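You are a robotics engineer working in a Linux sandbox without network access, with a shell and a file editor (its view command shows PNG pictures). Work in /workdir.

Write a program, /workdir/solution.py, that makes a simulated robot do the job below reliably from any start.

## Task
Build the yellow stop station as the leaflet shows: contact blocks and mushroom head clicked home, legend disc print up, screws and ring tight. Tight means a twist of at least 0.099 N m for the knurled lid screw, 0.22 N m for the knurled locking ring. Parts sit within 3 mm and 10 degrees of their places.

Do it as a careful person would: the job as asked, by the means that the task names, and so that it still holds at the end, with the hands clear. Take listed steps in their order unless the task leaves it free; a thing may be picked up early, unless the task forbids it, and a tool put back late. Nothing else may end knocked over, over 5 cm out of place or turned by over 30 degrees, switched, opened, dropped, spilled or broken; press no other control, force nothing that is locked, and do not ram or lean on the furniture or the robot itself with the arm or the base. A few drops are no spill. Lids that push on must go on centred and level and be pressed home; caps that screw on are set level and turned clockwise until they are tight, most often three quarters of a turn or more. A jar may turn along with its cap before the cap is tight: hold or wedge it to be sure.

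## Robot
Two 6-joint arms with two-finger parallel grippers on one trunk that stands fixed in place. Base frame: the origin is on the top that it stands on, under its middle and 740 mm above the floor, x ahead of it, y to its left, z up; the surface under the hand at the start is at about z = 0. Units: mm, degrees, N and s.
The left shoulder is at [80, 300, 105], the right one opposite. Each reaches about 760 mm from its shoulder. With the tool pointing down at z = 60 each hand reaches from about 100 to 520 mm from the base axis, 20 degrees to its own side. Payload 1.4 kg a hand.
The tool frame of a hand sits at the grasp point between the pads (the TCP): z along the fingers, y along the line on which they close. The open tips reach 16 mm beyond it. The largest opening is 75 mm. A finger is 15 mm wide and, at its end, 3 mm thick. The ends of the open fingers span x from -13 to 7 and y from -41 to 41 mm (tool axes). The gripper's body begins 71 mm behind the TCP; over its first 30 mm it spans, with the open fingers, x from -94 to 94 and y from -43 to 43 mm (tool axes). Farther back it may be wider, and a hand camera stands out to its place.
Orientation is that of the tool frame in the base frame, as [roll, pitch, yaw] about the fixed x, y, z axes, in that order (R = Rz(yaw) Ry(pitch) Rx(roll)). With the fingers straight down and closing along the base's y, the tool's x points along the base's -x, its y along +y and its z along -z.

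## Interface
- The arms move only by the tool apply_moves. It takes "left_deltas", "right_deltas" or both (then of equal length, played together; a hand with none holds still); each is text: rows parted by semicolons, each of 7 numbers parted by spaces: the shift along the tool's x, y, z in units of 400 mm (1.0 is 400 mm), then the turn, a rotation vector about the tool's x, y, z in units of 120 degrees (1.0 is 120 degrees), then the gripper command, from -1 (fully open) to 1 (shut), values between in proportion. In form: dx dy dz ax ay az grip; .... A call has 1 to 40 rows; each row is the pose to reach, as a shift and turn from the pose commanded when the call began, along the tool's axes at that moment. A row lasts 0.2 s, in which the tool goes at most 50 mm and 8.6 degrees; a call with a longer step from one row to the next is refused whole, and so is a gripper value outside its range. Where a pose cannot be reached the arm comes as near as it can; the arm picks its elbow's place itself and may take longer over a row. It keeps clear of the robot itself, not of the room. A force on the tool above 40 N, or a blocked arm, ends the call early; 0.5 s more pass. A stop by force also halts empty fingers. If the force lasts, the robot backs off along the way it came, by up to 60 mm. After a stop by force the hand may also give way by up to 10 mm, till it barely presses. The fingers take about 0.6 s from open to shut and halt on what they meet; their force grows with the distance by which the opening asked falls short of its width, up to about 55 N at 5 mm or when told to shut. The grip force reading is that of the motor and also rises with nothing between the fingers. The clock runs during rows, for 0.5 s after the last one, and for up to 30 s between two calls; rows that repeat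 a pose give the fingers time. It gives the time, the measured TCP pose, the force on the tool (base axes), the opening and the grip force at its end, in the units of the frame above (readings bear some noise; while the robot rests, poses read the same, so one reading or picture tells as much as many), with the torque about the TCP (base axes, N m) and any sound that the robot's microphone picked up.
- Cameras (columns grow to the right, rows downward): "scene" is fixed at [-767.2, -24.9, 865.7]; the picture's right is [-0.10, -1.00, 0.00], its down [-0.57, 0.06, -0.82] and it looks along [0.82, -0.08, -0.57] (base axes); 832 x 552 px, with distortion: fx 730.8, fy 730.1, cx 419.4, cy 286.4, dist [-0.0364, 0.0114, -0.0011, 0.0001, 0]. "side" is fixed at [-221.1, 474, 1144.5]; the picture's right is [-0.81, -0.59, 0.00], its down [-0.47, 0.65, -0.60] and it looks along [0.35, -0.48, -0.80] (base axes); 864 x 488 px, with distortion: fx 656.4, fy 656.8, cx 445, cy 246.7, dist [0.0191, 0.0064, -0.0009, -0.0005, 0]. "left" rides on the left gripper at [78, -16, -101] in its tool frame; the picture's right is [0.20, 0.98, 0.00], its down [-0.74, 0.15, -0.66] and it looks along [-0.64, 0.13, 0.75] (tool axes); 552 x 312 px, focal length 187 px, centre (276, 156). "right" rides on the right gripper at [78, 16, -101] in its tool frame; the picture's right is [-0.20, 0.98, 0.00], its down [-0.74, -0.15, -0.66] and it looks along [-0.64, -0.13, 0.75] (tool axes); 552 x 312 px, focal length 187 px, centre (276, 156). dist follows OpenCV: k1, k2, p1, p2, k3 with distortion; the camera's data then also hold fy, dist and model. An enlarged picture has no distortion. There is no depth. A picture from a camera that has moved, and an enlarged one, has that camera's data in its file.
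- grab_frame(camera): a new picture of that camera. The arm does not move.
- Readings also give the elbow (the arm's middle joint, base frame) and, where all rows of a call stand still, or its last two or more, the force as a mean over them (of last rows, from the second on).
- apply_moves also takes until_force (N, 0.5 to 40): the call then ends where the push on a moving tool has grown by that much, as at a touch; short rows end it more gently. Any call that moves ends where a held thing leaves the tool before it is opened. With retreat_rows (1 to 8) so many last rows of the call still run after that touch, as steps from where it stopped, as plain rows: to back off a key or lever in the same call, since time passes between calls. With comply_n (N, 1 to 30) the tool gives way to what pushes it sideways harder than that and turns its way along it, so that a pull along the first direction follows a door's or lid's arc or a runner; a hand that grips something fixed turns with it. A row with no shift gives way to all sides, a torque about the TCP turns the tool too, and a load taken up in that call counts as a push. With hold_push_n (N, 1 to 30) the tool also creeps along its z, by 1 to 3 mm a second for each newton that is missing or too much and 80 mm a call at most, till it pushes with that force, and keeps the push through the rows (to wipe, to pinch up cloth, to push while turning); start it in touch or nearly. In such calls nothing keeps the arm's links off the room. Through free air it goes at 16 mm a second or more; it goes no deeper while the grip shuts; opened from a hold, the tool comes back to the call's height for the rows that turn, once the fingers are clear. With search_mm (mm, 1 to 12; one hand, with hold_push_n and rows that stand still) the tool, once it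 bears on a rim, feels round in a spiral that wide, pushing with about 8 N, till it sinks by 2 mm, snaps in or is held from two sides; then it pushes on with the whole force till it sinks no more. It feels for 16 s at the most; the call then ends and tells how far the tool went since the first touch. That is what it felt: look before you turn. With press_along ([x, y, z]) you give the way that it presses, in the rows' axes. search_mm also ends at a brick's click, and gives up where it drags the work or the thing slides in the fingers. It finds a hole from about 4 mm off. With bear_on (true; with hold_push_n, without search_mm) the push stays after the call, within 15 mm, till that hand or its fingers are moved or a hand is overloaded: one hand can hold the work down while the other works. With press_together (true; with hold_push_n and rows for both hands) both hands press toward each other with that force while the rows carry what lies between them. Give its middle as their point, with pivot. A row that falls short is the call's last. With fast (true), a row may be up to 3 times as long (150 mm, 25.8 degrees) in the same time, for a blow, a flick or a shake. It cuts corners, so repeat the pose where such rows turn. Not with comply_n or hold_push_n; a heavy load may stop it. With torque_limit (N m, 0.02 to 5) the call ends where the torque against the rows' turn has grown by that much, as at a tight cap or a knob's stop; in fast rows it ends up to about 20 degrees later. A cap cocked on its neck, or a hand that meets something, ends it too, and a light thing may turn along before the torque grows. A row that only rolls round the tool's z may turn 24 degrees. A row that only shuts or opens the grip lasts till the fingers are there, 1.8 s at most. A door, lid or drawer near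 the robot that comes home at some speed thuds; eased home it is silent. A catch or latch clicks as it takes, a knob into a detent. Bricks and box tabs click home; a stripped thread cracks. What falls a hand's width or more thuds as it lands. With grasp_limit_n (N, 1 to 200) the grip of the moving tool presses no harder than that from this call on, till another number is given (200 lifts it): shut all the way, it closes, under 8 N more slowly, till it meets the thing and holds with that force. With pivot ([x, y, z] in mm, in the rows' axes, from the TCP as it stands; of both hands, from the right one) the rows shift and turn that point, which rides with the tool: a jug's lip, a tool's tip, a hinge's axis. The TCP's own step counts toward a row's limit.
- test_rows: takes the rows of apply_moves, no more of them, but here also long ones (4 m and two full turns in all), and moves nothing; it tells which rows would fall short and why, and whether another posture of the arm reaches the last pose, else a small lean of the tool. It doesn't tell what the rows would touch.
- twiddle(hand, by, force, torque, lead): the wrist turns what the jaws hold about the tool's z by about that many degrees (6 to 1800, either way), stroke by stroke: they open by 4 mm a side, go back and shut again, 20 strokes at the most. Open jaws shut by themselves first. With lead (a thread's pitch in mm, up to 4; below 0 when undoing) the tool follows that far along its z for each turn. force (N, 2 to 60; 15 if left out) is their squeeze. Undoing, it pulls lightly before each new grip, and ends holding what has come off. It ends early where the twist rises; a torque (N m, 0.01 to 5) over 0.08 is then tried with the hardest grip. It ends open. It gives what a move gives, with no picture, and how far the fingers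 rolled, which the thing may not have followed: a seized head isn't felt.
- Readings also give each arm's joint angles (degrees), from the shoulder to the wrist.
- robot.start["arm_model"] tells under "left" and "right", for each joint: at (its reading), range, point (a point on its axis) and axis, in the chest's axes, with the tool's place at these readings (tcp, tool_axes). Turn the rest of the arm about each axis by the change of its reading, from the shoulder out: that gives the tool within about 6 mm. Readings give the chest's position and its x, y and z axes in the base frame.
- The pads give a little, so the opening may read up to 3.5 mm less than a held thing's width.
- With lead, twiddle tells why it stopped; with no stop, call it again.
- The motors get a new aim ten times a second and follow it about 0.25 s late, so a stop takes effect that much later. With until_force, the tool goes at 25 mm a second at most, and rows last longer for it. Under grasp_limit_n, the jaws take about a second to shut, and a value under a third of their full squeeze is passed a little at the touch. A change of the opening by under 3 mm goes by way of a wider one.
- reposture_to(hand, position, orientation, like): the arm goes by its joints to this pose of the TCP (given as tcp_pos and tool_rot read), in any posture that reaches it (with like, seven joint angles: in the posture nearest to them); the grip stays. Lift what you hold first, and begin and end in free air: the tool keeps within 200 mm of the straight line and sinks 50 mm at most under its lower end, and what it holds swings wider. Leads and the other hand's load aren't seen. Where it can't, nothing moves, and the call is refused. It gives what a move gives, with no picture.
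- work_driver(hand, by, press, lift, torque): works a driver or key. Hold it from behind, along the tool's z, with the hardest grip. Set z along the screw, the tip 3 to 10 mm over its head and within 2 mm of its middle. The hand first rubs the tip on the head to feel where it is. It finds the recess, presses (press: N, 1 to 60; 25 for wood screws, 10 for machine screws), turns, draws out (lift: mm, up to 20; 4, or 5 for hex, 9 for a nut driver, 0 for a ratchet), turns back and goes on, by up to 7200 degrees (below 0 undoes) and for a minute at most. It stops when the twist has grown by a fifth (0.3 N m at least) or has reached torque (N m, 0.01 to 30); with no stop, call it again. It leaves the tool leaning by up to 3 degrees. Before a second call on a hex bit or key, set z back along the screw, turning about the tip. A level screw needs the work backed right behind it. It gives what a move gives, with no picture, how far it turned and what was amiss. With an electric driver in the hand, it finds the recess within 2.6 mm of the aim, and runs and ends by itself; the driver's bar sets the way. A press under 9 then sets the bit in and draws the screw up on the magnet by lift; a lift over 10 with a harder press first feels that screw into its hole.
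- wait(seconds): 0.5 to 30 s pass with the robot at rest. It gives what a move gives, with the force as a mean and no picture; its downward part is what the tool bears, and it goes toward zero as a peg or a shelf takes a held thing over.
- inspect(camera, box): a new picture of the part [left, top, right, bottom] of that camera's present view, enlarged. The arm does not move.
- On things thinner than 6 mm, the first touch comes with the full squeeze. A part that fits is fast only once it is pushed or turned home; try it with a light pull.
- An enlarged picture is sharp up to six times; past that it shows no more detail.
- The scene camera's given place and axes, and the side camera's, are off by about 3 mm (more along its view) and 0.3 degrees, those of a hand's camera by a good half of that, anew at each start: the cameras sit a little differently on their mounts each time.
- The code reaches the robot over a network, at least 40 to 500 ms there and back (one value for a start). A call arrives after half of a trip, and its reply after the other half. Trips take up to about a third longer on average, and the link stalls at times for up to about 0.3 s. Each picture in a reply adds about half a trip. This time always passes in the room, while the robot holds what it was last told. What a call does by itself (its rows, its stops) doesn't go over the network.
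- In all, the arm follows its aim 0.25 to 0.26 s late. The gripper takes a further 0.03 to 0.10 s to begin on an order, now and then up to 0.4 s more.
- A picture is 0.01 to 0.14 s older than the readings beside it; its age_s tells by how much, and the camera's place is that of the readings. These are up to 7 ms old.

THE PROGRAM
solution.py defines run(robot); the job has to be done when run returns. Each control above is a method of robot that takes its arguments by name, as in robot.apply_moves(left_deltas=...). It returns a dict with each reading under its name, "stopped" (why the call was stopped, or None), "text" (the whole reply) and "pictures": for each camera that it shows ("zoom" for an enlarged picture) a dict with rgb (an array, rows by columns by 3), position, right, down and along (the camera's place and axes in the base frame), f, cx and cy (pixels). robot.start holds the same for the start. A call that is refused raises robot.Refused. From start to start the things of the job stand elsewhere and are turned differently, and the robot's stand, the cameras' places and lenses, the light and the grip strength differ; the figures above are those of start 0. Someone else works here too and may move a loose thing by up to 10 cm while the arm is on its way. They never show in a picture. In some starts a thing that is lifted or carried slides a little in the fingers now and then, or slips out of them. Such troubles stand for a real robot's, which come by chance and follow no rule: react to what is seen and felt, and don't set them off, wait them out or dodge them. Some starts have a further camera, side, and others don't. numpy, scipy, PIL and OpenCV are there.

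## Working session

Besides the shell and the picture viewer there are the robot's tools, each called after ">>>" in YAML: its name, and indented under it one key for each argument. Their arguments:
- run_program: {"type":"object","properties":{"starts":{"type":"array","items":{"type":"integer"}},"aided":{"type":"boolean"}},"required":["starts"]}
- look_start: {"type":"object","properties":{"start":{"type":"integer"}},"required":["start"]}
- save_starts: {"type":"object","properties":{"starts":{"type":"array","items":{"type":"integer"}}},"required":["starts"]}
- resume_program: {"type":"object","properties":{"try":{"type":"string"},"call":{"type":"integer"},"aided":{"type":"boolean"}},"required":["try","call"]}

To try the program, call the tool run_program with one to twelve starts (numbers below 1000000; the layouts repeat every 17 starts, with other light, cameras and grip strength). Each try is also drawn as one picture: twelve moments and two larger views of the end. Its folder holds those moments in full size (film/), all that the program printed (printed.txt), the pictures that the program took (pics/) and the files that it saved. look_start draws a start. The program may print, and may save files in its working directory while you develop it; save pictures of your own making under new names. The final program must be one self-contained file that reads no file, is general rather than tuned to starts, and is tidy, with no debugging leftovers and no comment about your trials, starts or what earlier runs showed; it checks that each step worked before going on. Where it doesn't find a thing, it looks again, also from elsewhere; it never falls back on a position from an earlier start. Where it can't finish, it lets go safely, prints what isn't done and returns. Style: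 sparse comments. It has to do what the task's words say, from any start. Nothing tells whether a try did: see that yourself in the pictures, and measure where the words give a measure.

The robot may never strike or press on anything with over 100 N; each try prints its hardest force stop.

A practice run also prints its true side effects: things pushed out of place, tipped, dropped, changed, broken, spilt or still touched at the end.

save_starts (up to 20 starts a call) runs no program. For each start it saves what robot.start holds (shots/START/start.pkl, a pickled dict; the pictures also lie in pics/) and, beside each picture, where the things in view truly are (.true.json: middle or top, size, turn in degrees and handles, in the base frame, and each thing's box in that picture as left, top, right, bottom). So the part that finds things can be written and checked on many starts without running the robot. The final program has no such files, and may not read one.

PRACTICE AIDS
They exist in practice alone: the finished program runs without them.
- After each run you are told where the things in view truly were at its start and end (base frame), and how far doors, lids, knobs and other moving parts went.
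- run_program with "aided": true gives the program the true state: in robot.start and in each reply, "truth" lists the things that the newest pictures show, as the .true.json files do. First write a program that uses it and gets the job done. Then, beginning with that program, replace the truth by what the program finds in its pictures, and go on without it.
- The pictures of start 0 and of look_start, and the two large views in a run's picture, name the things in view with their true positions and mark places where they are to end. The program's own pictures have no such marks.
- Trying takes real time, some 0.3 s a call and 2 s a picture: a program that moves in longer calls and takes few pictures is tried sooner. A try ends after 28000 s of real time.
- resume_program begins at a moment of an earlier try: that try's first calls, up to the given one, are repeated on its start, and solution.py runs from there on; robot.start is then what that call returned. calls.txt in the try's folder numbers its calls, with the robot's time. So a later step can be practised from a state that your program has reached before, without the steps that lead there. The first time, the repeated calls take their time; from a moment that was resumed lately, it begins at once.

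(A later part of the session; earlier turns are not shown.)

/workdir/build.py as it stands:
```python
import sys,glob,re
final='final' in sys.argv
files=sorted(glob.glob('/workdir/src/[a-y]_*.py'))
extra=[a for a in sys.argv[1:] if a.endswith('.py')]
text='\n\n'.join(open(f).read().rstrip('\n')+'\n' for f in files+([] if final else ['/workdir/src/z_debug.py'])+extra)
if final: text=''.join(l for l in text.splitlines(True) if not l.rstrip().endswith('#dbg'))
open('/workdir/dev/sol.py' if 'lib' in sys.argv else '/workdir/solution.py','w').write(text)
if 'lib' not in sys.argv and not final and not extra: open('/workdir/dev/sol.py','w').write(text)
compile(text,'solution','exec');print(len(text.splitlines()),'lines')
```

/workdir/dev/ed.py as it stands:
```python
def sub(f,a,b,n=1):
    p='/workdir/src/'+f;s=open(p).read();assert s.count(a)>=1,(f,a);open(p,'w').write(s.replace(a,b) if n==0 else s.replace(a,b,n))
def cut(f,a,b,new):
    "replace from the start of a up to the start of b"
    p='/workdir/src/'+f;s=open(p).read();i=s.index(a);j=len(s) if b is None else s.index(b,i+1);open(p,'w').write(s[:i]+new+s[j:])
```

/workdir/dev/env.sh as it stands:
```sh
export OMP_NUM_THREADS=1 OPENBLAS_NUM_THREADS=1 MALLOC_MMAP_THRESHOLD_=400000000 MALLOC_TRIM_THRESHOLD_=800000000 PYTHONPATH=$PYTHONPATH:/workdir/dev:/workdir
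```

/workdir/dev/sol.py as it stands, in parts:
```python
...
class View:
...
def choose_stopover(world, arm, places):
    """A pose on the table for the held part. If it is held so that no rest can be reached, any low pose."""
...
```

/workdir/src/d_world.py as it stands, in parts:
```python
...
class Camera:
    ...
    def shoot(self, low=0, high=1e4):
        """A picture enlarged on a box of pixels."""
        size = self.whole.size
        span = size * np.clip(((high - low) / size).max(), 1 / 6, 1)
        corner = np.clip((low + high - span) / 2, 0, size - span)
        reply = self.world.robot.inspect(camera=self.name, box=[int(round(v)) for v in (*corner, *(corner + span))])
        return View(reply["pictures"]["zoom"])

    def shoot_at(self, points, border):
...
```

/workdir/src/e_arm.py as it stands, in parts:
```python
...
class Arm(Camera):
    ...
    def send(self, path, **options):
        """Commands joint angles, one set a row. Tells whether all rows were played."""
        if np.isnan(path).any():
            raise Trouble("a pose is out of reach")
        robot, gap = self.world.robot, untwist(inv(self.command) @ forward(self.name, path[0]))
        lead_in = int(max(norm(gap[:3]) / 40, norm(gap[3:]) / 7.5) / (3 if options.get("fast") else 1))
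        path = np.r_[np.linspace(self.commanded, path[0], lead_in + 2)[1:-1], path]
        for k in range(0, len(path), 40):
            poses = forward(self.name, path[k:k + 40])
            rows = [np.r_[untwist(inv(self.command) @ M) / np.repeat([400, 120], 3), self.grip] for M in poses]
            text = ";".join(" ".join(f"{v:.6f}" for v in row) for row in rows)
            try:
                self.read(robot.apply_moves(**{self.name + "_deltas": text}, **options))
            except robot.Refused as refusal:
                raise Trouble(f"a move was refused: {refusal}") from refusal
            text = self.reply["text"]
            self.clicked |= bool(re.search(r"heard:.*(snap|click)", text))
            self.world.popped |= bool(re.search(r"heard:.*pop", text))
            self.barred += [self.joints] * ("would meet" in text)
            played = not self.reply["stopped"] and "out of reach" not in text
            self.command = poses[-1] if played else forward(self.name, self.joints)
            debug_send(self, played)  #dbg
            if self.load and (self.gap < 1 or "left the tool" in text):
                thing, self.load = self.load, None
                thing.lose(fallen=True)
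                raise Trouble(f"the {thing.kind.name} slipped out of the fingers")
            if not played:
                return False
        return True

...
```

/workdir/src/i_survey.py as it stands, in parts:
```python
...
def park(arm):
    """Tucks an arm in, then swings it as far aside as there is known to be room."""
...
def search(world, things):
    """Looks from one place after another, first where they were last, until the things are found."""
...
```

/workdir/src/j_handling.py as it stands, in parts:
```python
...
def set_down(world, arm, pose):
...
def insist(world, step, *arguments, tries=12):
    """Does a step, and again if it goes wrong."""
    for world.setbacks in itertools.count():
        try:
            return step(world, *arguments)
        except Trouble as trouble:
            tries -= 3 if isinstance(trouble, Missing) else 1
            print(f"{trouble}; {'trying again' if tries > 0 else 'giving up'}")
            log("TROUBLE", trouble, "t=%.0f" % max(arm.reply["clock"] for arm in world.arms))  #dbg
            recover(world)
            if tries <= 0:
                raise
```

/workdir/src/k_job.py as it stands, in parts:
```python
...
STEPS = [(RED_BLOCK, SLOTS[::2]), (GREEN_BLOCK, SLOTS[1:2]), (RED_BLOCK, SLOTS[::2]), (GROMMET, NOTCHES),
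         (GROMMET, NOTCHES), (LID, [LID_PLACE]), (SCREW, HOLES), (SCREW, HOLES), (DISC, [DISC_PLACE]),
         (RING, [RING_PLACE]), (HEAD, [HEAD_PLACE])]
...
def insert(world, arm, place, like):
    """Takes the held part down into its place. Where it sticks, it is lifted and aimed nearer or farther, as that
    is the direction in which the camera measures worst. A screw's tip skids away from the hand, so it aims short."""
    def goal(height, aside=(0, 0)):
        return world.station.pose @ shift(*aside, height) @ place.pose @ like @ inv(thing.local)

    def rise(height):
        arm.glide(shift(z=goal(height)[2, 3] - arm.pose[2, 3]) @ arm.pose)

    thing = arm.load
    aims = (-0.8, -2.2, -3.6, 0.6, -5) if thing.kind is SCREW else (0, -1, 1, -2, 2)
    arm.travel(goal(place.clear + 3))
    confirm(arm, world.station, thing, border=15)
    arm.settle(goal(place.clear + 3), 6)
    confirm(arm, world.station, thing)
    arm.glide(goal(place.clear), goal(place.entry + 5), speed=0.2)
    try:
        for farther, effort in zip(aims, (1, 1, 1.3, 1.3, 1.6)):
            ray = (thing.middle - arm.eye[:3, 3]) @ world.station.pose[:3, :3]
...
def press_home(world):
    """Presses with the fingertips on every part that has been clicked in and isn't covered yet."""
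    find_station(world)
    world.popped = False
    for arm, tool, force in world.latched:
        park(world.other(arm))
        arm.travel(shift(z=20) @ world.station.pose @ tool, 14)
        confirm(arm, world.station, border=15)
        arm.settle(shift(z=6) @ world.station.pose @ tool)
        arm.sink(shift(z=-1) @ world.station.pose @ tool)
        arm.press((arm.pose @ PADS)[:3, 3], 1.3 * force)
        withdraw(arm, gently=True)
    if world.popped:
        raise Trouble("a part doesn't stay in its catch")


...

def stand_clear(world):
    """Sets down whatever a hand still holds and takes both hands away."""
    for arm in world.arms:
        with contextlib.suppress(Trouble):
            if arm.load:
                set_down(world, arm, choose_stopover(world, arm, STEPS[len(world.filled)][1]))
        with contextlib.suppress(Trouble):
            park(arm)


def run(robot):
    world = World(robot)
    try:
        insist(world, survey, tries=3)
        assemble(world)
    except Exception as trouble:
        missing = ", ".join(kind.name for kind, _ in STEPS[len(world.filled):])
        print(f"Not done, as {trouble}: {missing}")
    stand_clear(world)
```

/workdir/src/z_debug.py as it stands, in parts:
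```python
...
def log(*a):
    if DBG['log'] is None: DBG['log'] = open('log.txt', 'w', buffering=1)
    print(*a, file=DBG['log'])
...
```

```bash
cd /workdir && cat src/i_survey.py src/h_search.py
```

```text
# ---------------------------------------------------------------------------------------------- looking round

PARTS = [BASE, LID, DISC, HEAD, RED_BLOCK, RED_BLOCK, GREEN_BLOCK, SCREW, SCREW, GROMMET, GROMMET, RING]
LOOKOUTS = np.array([(0, -15, 100, 85, 90, 0), (0, 8, 78, 80, 90, 0), (0, 25, 55, 75, 90, 0), (0, -5, 98, 87, 90, 100),
                     (0, -5, 98, 87, 90, -100)], float)
SWING = np.eye(6)[0]


class World:
    def __init__(self, robot):
        self.robot, self.belief = robot, Belief()
        self.arms = [Arm(self, side) for side in ("right", "left")]
        self.fixed = [Camera(self, name) for name in ("scene", "side") if name in robot.start["pictures"]]
        self.things = [Thing(self.belief, kind) for kind in PARTS + [HOLDER, LEAFLET]]
        self.station, self.holder, self.leaflet = self.things[0], self.things[-2], self.things[-1]
        self.ground = [SHOULDER[arm.name][:2] for arm in self.arms] + [np.zeros(2)]
        self.visited = [arm_balls(arm, arm.joints[None], arm.gap) for arm in self.arms]
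        self.filled, self.begun, self.latched, self.popped = [], None, [], False
        self.setbacks, self.rng = 0, np.random.default_rng(0)

    def whims(self, shape):
        """Random costs that grow while a step keeps failing, so that it is tried in other ways."""
        return 1.5 * min(self.setbacks, 4) * self.rng.random(shape)

    def known(self):
        return [thing for thing in self.things if not thing.lost]

    def other(self, arm):
        return self.arms[arm is self.arms[0]]

    @property
    def nearest_arm(self):
        return min(self.arms, key=lambda arm: norm(self.station.middle - SHOULDER[arm.name]))


def find_leaflet(world, cameras):
    """Places the leaflet, and a wall behind it that keeps the arms from going further than where they began."""
    pose = leaflet_pose(cameras)
    if pose is not None:
        back = max([85] + [(move(inv(pose), balls[0])[:, 1] + radii).max() + 3 for balls, radii in world.visited])
        world.leaflet.put(pose, np.eye(6))
        world.leaflet.bodies = LEAFLET.bodies + [slab(-900, 900, back, 500, 0, 900)]
    return pose is not None


def park(arm):
    """Tucks an arm in, then swings it as far aside as there is known to be room."""
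    swings = np.arange(30, -31, -6) * np.sign(SHOULDER[arm.name][1])
    goals = TUCKED + np.outer(np.r_[arm.joints[0], swings], SWING)
    room = Space(arm.world, arm).clearance(goals, arm.gap)
    aside = goals[1 + room[1:].argmax()]
    if abs(arm.joints - aside).max() > 7:
        if room[0] > 10 and abs(arm.joints - goals[0]).max() > 7:
            arm.travel(goals[0])
        if not arm.world.leaflet.lost:
            arm.travel(aside)
    arm.parked = arm.joints


def sight(arm, q, points):
    """How well the hand camera would show each point from each posture, from 0 to 1."""
    tools = np.array([arm.pose_at(joints) for joints in q])
    X = move(inv(tools @ arm.bracket), points)
    u, v = np.moveaxis(arm.whole.project(X) / arm.whole.size * 2 - 1, -1, 0)
    return (abs(u) < 0.85) * (v > -0.85) * (v < np.where(abs(u) < 0.5, -0.15, 0.5)) * np.exp(-norm(X, axis=2) / 350)


def lookouts(world, points, count):
    """Moves the hands to one posture after another that shows most of the points not seen yet, and yields them."""
    wanted, shapes = np.ones(len(points)), [TUCKED] if world.leaflet.lost else LOOKOUTS
    postures = np.array([q + swing * SWING for q in shapes for swing in range(-90, 91, 15)])
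    for _ in range(count):
        gains = np.array([sight(arm, postures, points) * (1 if arm.met else 0.4) for arm in world.arms])
        for arm, gain in zip(world.arms, gains):
            gain[Space(world, arm).clearance(postures, 75, arm.cargo) < 18] = 0
            gain[(postures[:, 0] * np.sign(SHOULDER[arm.name][1]) > 0) & world.leaflet.lost] = 0
        side, k = np.unravel_index((gains @ wanted).argmax(), gains.shape[:2])
        if not gains[side, k].any():
            return
        wanted *= 1 - np.minimum(2.2 * gains[side, k], 0.9)
        world.arms[side].travel(postures[k], 75)
        yield world.arms[side]


def search(world, things):
    """Looks from one place after another, first where they were last, until the things are found."""
    def stations():
        yield from world.fixed
        for thing in things:
            if thing.lost and thing.anchor is not None:
                yield from lookouts(world, np.indices((5, 5, 1)).reshape(3, -1).T * 45.0 - [90, 90, 0]
                                    + [*thing.pose[:2, 3], 10], 2)
        points = np.insert(CELLS[::12, ::12].reshape(-1, 2), 2, 10, 1)
        for k, arm in enumerate(lookouts(world, points[worth_a_look(world, points)], 10)):
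            yield from [arm] + (world.fixed if k % 3 == 0 else [])

    cameras, misses = stations(), []
    while any(thing.lost for thing in things):
        camera = next(cameras, None)
        if camera is None:
            for thing in things:
                thing.fallen |= thing.lost and bool(thing.kind.grasps)
            return False
        scan(camera, misses)
    return True


def find_station(world):
    if not search(world, [world.station]):
        raise Trouble("the base is not to be seen")


def vantages(arm, point, stands):
    """Moves the hand to look down on a point from some sides and heights, as far as it can, and yields it each time."""
    out = point - SHOULDER[arm.name]
    for yaw, height in stands:
        poses = np.array([shift(*point) @ shift(z=height) @ turn("z", np.degrees(np.arctan2(out[1], out[0])))
                          @ turn("y", 180 - lean) @ turn("z", -yaw) @ shift(0.8 * max(height - 80, 0), 0, -back)
                          for back in (0, 60) for lean in (15, 30, 45, 60)])
        q = arm.joints_for(poses)
        q = q[((q > LOWEST + 2) & (q < HIGHEST - 2)).all(1)]
        q = q[Space(arm.world, arm).clearance(q, arm.gap, arm.cargo) > 15]
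        if len(q):
            arm.travel(q[0])
            yield arm


def meet(world, arm):
    """Learns an arm's errors by looking at its fingers, and at the station from several sides."""
    station = world.station
    park(world.other(arm))
    for gap in (75, 40):
        arm.open(gap)
        arm.find_fingers()
    above = station.pose[:3, 3] + [0, 0, station.model.points[:, 2].max() / 2]
    for _ in vantages(arm, above, ((0, 130), (60, 100), (-60, 100), (0, 80))):
        arm.met |= arm.measure(arm.view_of(station, border=25 + 2 * arm.doubt(station)), station)
        scan(arm)
        if station.lost:
            break
    if not arm.met:
        raise Trouble(f"the {arm.name} hand doesn't see the base")


def find_holder(world):
    """Places the holder under the disc that lies on its peg."""
    holder, disc = world.holder, next((t for t in world.known() if t.kind is DISC and not t.hand), None)
    if disc is None or abs(disc.pose[2, 3] - DISC.rests[0][2, 3]) > 5 or disc.fallen:
        return
    if holder.lost or norm((holder.pose @ PEG - disc.pose)[:2, 3]) > 10:
        holder.lost = True
        cameras = world.fixed + list(lookouts(world, [disc.middle], 1))
        pose = holder_pose(cameras, disc)
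        holder.put(pose, spread(pose, 2, 0.2, 0.1, 3))
        poses, doubt = pose @ PEG @ turn("z", np.arange(-18, 19, 4)) @ inv(PEG), spread(pose, 3, 2, 0.5, 2)
        fits = [camera.best_of(camera.view_of(holder, border=30), holder, poses, doubt) for camera in cameras]
        support, pose = max(fits, key=lambda fit: fit[0])
        if support > HOLDER.least:
            holder.put(levelled(HOLDER, pose, np.eye(4)), spread(pose, 2, 0.2, 0.1, 3))


def survey(world):
    """Finds what stands on the table. Parts that stay missing are sought again when their turn comes."""
    find_leaflet(world, world.fixed)
    for camera in world.fixed:
        scan(camera)
    for arm in world.arms:
        arm.open(10)
        park(arm)
    find_station(world)
    meet(world, world.nearest_arm)
    ahead = [(x, y, 150) for x in (450, 550, 650) for y in range(-100, 200, 50)]
    if world.leaflet.lost and not any(find_leaflet(world, world.fixed + [hand]) for hand in lookouts(world, ahead, 5)):
        raise Trouble("the leaflet is not to be seen")
    search(world, [thing for thing in world.things if thing.kind.sign])
    find_holder(world)
    world.ground += [thing.pose[:2, 3] for thing in world.known()]
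# ---------------------------------------------------------------------------------------------- finding things

LEAFLET_PRINT = [(153, 0, 235), (-48, 0, 143), (-149, 0, 138), (56, 0, 111), (-100, 0, 61), (102, 0, 48)]  # yellow
HUES = dict(red="red", green="green", yellow="yellow", brass="yellow", lemon="yellow")
CELL = 3.0
CELLS = np.stack(np.meshgrid(np.arange(-120, 780, CELL), np.arange(-750, 750, CELL)), -1)


def table_tone(view, eye):
    """The features of the table, which is the bluest large surface."""
    f = view.sample_at(move(inv(eye), np.insert(CELLS[50:-50:3, 40:-60:3], 2, 0, -1)), view.features, np.nan)
    f = f[~np.isnan(f[..., 0])] if np.isfinite(f[..., 0]).sum() > 50 else view.features[::8, ::8].reshape(-1, 3)
    f = f[f[:, 0] >= np.percentile(f[:, 0], 30)]
    warmth = f[:, 1] + f[:, 2]
    return np.median(f[warmth < np.percentile(warmth, 15) + 0.1], 0)


def colour_classes(view, tone):
    light, a, b = np.moveaxis(view.features - tone, -1, 0)
    plain, grey = (abs(a - 0.1) < 0.35) & (abs(b - 0.15) < 0.45), 1.9 * a + 2.7 * b
    light = light - np.percentile(np.r_[light[plain & (grey < 0.3) & (light > -0.7)], 0], 60)
    grey, dim = np.clip(grey / 0.5 - 0.3, 0, 1), np.clip(-light / 0.5 - 0.3, 0, 1)
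    maps = dict(red=(a > 0.7) & (a > 0.95 * b), yellow=(b > 0.65) & (a < 0.95 * b) & (a > -0.3), green=a < -0.45,
                dark=plain * np.clip(-light / 0.4 - 1.4, 0, 1), drab=plain * np.maximum(dim, 0.7 * grey),
                grey=plain * grey * (light > -0.6), table=plain * (grey < 0.7) * (dim < 0.7))
    return {name: image.astype(np.float32) for name, image in maps.items()}


def overview(camera):
    view = camera.shoot()
    camera.tone = table_tone(view, camera.eye)
    return view, colour_classes(view, camera.tone)


def leaflet_pose(cameras):
    """Searches the pose in which the leaflet's print and its lower edge match what the cameras show."""
    spots = move(LEAFLET_BOARD, LEAFLET_PRINT)
    sheet = move(LEAFLET_BOARD, [(x, 0, z) for x in (-200, -20, 200) for z in (12, 90, 190)])
    front = np.array([(x, -112, 0) for x in (-205, -100, 0, 100, 205)])
    sights = [(*overview(camera), inv(camera.eye)) for camera in cameras]

    def match(x, y, yaw, blur):
        poses, scores = shift(x, y) @ turn("z", yaw), []
        for view, maps, seen in sights:
            maps = cv2.GaussianBlur(np.dstack([maps["yellow"], maps["table"]]), (0, 0), blur)
            on, beside, ahead = (view.sample_at(move(seen @ poses, p), maps, 0) for p in (spots, sheet, front))
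            scores.append(np.sqrt(on[..., 0]).mean(1) - beside.sum(2).mean(1) / 2 + ahead[..., 1].mean(1) / 3)
        return np.array(scores)

    guesses = np.array([(r * np.cos(a), r * np.sin(a), np.degrees(a) - 90 + turned) for r in range(360, 800, 20)
                        for a in np.arange(-0.9, 0.9, 20 / r) for turned in range(-70, 71, 7)])
    for step, blur in ((8, 7), (3, 4), (1, 2.5)):
        best = guesses[(np.maximum(match(*guesses.T, blur), 0)**2).sum(0).argmax()]
        guesses = best + np.array(list(itertools.product(range(-3, 4), repeat=3))) * [step, step, step / 3]
    log("  leaflet", best, match(*best[:, None], 2.5).ravel())  #dbg
    return shift(*best[:2]) @ turn("z", best[2]) if match(*best[:, None], 2.5).max() > 0.72 else None


def holder_pose(cameras, disc):
    """The pose of the holder under the disc in which its top covers least of what looks like table."""
    poses = shift(*disc.pose[:2, 3]) @ turn("z", np.arange(0, 360, 2)) @ inv(PEG)
    top, score = [(x, y, 18) for x in range(-75, 10, 6) for y in (-16, -8, 0, 8, 16)], 0
    for camera in cameras:
        view, maps = overview(camera)
        score += view.sample_at(move(inv(camera.eye) @ poses, top), maps["drab"] - maps["table"], 0).mean(1)
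    return poses[score.argmax()]


def worth_a_look(world, points):
    """Which points of the table the hands can reach and nothing fixed stands on."""
    x, y, _ = np.moveaxis(points, -1, 0)
    fine = (np.hypot(x - 60, abs(y) - 300) < 720) & (np.hypot(x, y) > 62) & (x > -60)
    fine &= (abs(x - 55) > 42) | (abs(abs(y) - 300) > 105)
    if not world.station.lost:
        fine &= norm(points - world.station.middle, axis=-1) < 560
    if not world.leaflet.lost:
        along, behind, _ = np.moveaxis(move(inv(world.leaflet.pose), points), -1, 0)
        fine &= behind < np.where(abs(along) < 210, -85, 80)
    return fine


def hidden(camera, spot, bulk=0.8):
    """Whether the robot itself stands in the way to a spot."""
    eye = camera.eye[:3, 3]
    balls = [(move(MAST[2].pose, np.outer(range(-300, 260, 30), [0, 0, 1])), np.full(19, 28))]
    for arm in camera.world.arms:
        centres, radii = arm_balls(arm, arm.joints[None], arm.gap)
        balls.append((centres[0, :4], radii[:4]) if arm is camera else (centres[0], radii))
    centres, radii = (np.concatenate(column) for column in zip(*balls))
    share = np.clip((centres - eye) @ (spot - eye) / norm(spot - eye)**2, 0, 1)
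    return (norm(eye + np.outer(share, spot - eye) - centres, axis=1) < bulk * radii).any()


def likely_spots(camera, view, maps, kind, fallen):
    """Places with a patch of the kind's colour and size that no known thing accounts for, the likeliest first."""
    world, (colour, material, height, radius) = camera.world, kind.sign
    points = np.insert(CELLS, 2, height, -1)
    patch, table = (view.sample_at(move(inv(camera.eye), points), maps[name], 0) for name in (colour, "table"))
    inner, outer = (cv2.GaussianBlur(patch, (0, 0), k * radius / CELL) for k in (0.6, 1.5))
    floor = 0.6 * (norm(points - world.station.middle, axis=2) < 120) if fallen and not world.station.lost else 0
    score = (inner - outer) * np.clip(cv2.GaussianBlur(table, (0, 0), 2 * radius / CELL) * 4 - 0.8, floor, 1)
    size = int(2 * radius / CELL) | 1
    peaks = (score > (0.04 if kind is RING else 0.12)) & (score == cv2.dilate(score, np.ones((size, size))))
    spots = points[peaks][np.argsort(-score[peaks])]
    vague = [thing for thing in world.known() if thing.kind.sign and camera.doubt(thing) > 2.5]
    vague += [world.holder] * (kind is DISC)
    for spot in spots[worth_a_look(world, spots)]:
        ground = camera.behind(spot, *vague)[1]
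        apart = HUES.get(ground) != HUES.get(material) or ground == "steel"
        if (ground == "table" or fallen and apart and ground != "finger") and not hidden(camera, spot):
            yield spot


def silhouette(kind, pixels, size, band):
    """A template that weighs the patch of the kind's colour against a band round it."""
    image = np.zeros(size, np.uint8)
    for solid, corners in zip(kind.model.solids, np.split(pixels, kind.model.firsts)):
        if solid.weight > 0:
            hull = cv2.convexHull(np.int32(corners * 8))
            cv2.fillConvexPoly(image, hull, 1 + (solid.material == kind.sign.material), shift=3)
    patch = np.float32(image == 2)
    rim = cv2.dilate(patch, np.ones((2 * band + 1,) * 2)) * (image == 0)
    return patch / (patch.sum() + 1) - rim / (rim.sum() + 1)


def hunches(camera, view, maps, kind, spot, rests):
    """Poses near a spot in which the kind's silhouette covers its colour well, each with its score and rest."""
    (colour, _, _, radius), eye, seen = kind.sign, camera.eye, inv(camera.eye)
    scale = view.focal / move(seen, [spot])[0, 2]
    shrink = min(1.0, (0.7 if radius > 20 else 1.4) / scale)
    reach, half = (int(scale * shrink * mm) for mm in (20 + 0.5 * radius, 1.5 * (kind.model.size + 5)))
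    centre, band = view.project(move(seen, [spot]))[0], max(2, int(4 * scale * shrink))
    image = cv2.warpAffine(cv2.GaussianBlur(maps[colour], (0, 0), 0.4 / shrink),
                           np.c_[shrink * np.eye(2), half + reach - shrink * centre], (2 * (half + reach),) * 2)

    def aimed(pose, pixel):
        middle, way = move(pose, [kind.model.middle])[0], eye[:3, :3] @ view.rays([pixel])[0]
        return shift(*eye[:3, 3] + way * (middle[2] - eye[2, 3]) / way[2] - middle) @ pose

    for rest in rests:
        found = []
        for pose in kind.yaws(rest, 15) @ rest:
            pixels = (view.project(move(seen @ aimed(pose, centre), kind.model.points)) - centre) * shrink + half
            template = silhouette(kind, np.clip(pixels, -999, 999), (2 * half, 2 * half), band)
            _, score, _, corner = cv2.minMaxLoc(cv2.matchTemplate(image, template, cv2.TM_CCORR))
            found.append((score, aimed(pose, centre + (np.array(corner) - reach) / shrink), rest))
        scores = np.array([score for score, _, _ in found])
        peaks = (scores >= np.roll(scores, 1)) & (scores >= np.roll(scores, -1)) & (scores > 0.2)
        yield from (found[k] for k in np.flatnonzero(peaks))


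def identify(camera, view, maps, kind, spot, others, fallen=False, hints=()):
    """How a kind of thing near a spot explains the view best: a merit up to 1, its pose, and its rest if it has one.
    hints are slanted poses that other views have suggested."""
    def judge(score, pose, rest, doubt, handicap):
        guess, doubt = inv(camera.eye) @ pose, doubt + camera.belief.predict(camera.terms(pose))
        fit = Fit(view, kind.model, guess, doubt, others, guess)
        fit = fit if rest is not None else Fit(view, kind.model, fit.pose, doubt, others, fit.pose)
        debug_hunch(view, kind, score, fit, camera.eye)  #dbg
        cover = min(score / (0.8 if kind.sign.material in HUES else 0.5), 1)
        seen = fit.support > 0.55 and fit.length > 2.2 * kind.model.size
        return seen * ((2 * fit.support + cover) / 3 - handicap), camera.eye @ fit.pose, rest

    def best(rests, count):
        return sorted(hunches(camera, view, maps, kind, spot, rests), key=lambda hunch: -hunch[0])[:count]

    verdicts = [(0, None, None)]
    for number, rest in enumerate(kind.rests[:None if fallen else 1]):
        verdicts += [judge(score, pose, rest, spread(pose, 3, 1.5, 0.5, 8), 0.02 * (number > 0))
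                     for score, pose, _ in best([rest], 4)]
    if fallen and max(merit for merit, _, _ in verdicts) < 0.88:
        floor = max(camera.behind(spot, *(t for t in camera.world.things if t.kind is kind))[0][2], 0)
        slanted = best(kind.tumbles(floor if floor < 100 else 0), 12)
        verdicts += [judge(score, pose, None, spread(pose, 4, 8, 12, 12), 0.1) for score, pose, _ in slanted]
        _, pose, rest = max(verdicts, key=lambda verdict: verdict[0])
        if slanted and pose is not None:
            flips = [pose @ flip for flip in kind.flips] if rest is None else []
            verdicts += [judge(slanted[0][0], pose, None, spread(pose, 4, 6, 10, 10), handicap)
                         for poses, handicap in ((flips, 0.1), (hints, 0.07)) for pose in poses]
    return max(verdicts, key=lambda verdict: verdict[0])


def levelled(kind, pose, rest):
    """The nearest pose in which a kind of thing lies in that rest."""
    pose = max(pose @ kind.turns, key=lambda M: M[2, :3] @ rest[2, :3]) @ inv(rest)
    return shift(*pose[:2, 3]) @ turn("z", np.degrees(np.arctan2(pose[1, 0], pose[0, 0]))) @ rest


def nearest_like(kind, pose, reference):
    return max(pose @ kind.turns, key=lambda M: np.trace(inv(M) @ reference))


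def recognise(camera, kind, spot):
    """Takes a close picture of a spot. If a thing of that kind is there, it is measured and returned."""
    world, view = camera.world, camera.shoot_at([spot], 25 + kind.model.size)
    things = [t for t in world.things if t.kind is kind and not t.hand]
    near = [t for t in things if not t.lost and norm((t.middle - spot)[:2]) < 3 * camera.doubt(t) + 25]
    lost = sorted((t for t in things if t.lost), key=lambda t: not t.fallen)
    maps, others = colour_classes(view, camera.tone), camera.around(*near)
    merit, pose, rest = identify(camera, view, maps, kind, spot, others, any(t.fallen for t in near or lost),
                                 [t.pose for t in near if t.askew])
    debug_recognise(camera, view, kind, spot, others, pose, merit, rest)  #dbg
    rivals = [other for other in (HEAD, RED_BLOCK) if other is not kind and kind.sign.colour == "red"]
    if merit < 0.7 or any(identify(camera, view, maps, other, spot, others)[0] > merit for other in rivals):
        return None
    middle = move(pose, [kind.model.middle])[0]
    near = [t for t in near if norm((t.middle - middle)[:2]) < 3 * camera.doubt(t) + 20]
    thing = min(near, key=lambda t: norm(t.middle - middle), default=lost[0] if lost else None)
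    threaded = kind is DISC or kind is RING and rest is None  # something else may stand in its hole
    if thing is None or not threaded and Space(world, world.arms[0], [thing]).distance(middle[None], np.zeros(1)) < 0:
        return None
    guess = pose if rest is None else levelled(kind, pose, rest)
    if not thing.lost:
        guess = nearest_like(kind, guess, thing.pose)
        error = untwist(inv(guess) @ thing.pose)
        alike = norm(error[3:]) < 25 and (rest is None) == thing.askew and abs(guess[2, 3] - thing.pose[2, 3]) < 15
        if alike and camera.measure(view, thing, nearest_like(kind, pose, guess)):
            return thing
        thing.lose()
    last = thing.anchor
    guess = guess if last is None else nearest_like(kind, guess, last)
    thing.put(guess, spread(guess, 40, *((20, 15) if rest is None else (0.2, 0.1)), 20), askew=rest is None)
    if camera.measure(view, thing, nearest_like(kind, pose, guess)):
        return thing
    thing.anchor, thing.lost = last, True
    return None


def scan(camera, misses=None):
    """Forgets the things that the camera shows to be gone, and looks for those that are missing.
    misses gathers where a kind was sought in vain, so that further scans get on to other spots."""
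    world, (view, maps), misses = camera.world, overview(camera), [] if misses is None else misses
    for thing in world.known():
        if thing.kind.sign and thing.kind is not RING and not thing.hand and not hidden(camera, thing.middle, 1.2):
            points = thing.middle + (3 * camera.doubt(thing) + 6) * (np.indices((7, 7, 7)).reshape(3, 1, -1).T / 3 - 1)
            if view.sample_at(move(inv(camera.eye), points), maps["table"], 0).min() > 0.9:
                log("  GONE", thing.kind.name, thing.middle, camera.name)  #dbg
                thing.lose()
    for kind in dict.fromkeys(thing.kind for thing in world.things if thing.kind.sign):
        things, tries = [t for t in world.things if t.kind is kind and not t.hand], 3
        spots = likely_spots(camera, view, maps, kind, any(t.lost and t.fallen for t in things))
        while tries and any(t.lost or camera.doubt(t) > 2.5 for t in things):
            spot = next(spots, None)
            if spot is None:
                break
            eyes = [eye for other, place, eye in misses if other is kind and norm(place - spot) < 15]
            if len(eyes) < 3 and all(norm(eye - camera.eye[:3, 3]) > 40 for eye in eyes):
                if recognise(camera, kind, spot) is None:
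                    misses.append((kind, spot, camera.eye[:3, 3]))
                    tries -= 1
```

```bash
cd /workdir && . dev/env.sh && python3 - <<'E'
import sys; sys.path.insert(0,'dev')
from ed import *
sub('i_survey.py','''    def known(self):
''','''    def listen(self, reply):
        """Notes the pop with which a part leaves its catch. Tells whether one was heard to click home."""
        self.popped |= bool(re.search(r"heard:.*pop", reply["text"]))
        return bool(re.search(r"heard:.*(snap|click)", reply["text"]))

    def known(self):
''')
sub('e_arm.py','''            self.clicked |= bool(re.search(r"heard:.*(snap|click)", text))
            self.world.popped |= bool(re.search(r"heard:.*pop", text))
''','''            self.clicked |= self.world.listen(self.reply)
''')
sub('d_world.py','''        return View(reply["pictures"]["zoom"])
''','''        self.world.listen(reply)
        if "heard" in reply["text"] or self.world.robot.n == 30: log("  INSPECT TEXT", repr(reply["text"]))  #dbg
        return View(reply["pictures"]["zoom"])
''')
sub('k_job.py','else (0, -1, 1, -2, 2)','else (-0.4, -1.4, 0.6, -2.4, 1.6)')
cut('k_job.py','def stand_clear(world):','def run(robot):','''def stand_clear(world, arm):
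    """Sets down whatever a hand still holds and takes it away."""
    if arm.load:
        set_down(world, arm, choose_stopover(world, arm, STEPS[len(world.filled)][1]))
    park(arm)


''')
sub('k_job.py','''    stand_clear(world)
''','''    for arm in world.arms:
        with contextlib.suppress(Exception):
            insist(world, stand_clear, arm, tries=3)
''')
sub('z_debug.py','''    stand_clear(world)
''','''    for arm in world.arms:
        try: insist(world, stand_clear, arm, tries=3)
        except Exception as e: log('CRASH in stand_clear', repr(e))
''')
sub('j_handling.py','''        except Trouble as trouble:
            tries -=''','''        except (Trouble, ValueError, world.robot.Refused) as trouble:
            if not isinstance(trouble, Trouble): log("CRASH", __import__("traceback").format_exc())  #dbg
            tries -=''')
sub('k_job.py','''        if world.popped:
            print("a part''','''        if len(world.filled) in (5, 11) and os.path.exists("/workdir/dev/repress"): log("REPRESS"); insist(world, press_home, tries=6); log("REPRESSED")  #dbg
        if world.popped:
            print("a part''')
E
tail -45 src/k_job.py; touch dev/repress; ls dev/noside dev/dump; python3 build.py; cat dev/sum.py
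```

```text
def vacant(world, places):
    """The free places. The slots are filled from the near end, as the fingers are broad on the far side."""
    places = [place for place in places if not any(place is filled for filled in world.filled)]
    places.sort(key=lambda place: norm((world.station.pose @ place.pose)[:3, 3] - SHOULDER[world.nearest_arm.name]))
    return places if world.filled else places[:1]


def mount(world, kind, places):
    """One step of the leaflet. A part that is in its place from an earlier attempt is left there."""
    if world.begun is None or world.begun[0].lost:
        world.begun = put_in(world, kind, places)
    if kind in THREADS:
        screw_down(world, *world.begun)
    join(world, *world.begun)
    world.begun = None


def assemble(world):
    for kind, places in STEPS[len(world.filled):]:
        insist(world, mount, kind, vacant(world, places))
        if len(world.filled) in (5, 11) and os.path.exists("/workdir/dev/repress"): log("REPRESS"); insist(world, press_home, tries=6); log("REPRESSED")  #dbg
        if world.popped:
            print("a part was heard to pop out of its catch")
            insist(world, press_home, tries=6)
        checkpoint(world, "DONE " + kind.name)  #dbg


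def stand_clear(world, arm):
    """Sets down whatever a hand still holds and takes it away."""
    if arm.load:
        set_down(world, arm, choose_stopover(world, arm, STEPS[len(world.filled)][1]))
    park(arm)


def run(robot):
    world = World(robot)
    try:
        insist(world, survey, tries=3)
        assemble(world)
    except Exception as trouble:
        missing = ", ".join(kind.name for kind, _ in STEPS[len(world.filled):])
        print(f"Not done, as {trouble}: {missing}")
    for arm in world.arms:
            insist(world, stand_clear, arm, tries=3)
dev/noside
2329 lines
import sys,glob,re
for d in sorted(glob.glob('/workdir/runs/%s_start*'%sys.argv[1])):
    L=open(d+'/log.txt').read().split('\n')
    print(d.split('start')[-1], L[0].split('layout')[-1], [l for l in L if l.startswith('END')], 'BAD',sum('BAD' in l for l in L), 'stuck', sum('lowered' in l for l in L), 'via', sum('via table' in l for l in L))
    for l in L:
        if l.startswith(('TROUBLE','CRASH')) or 'STOP' in l and 'torque' not in l or re.search('pop|thud|crack',l): print('     ',l.strip()[:150])
ls: cannot access 'dev/dump': No such file or directory
```

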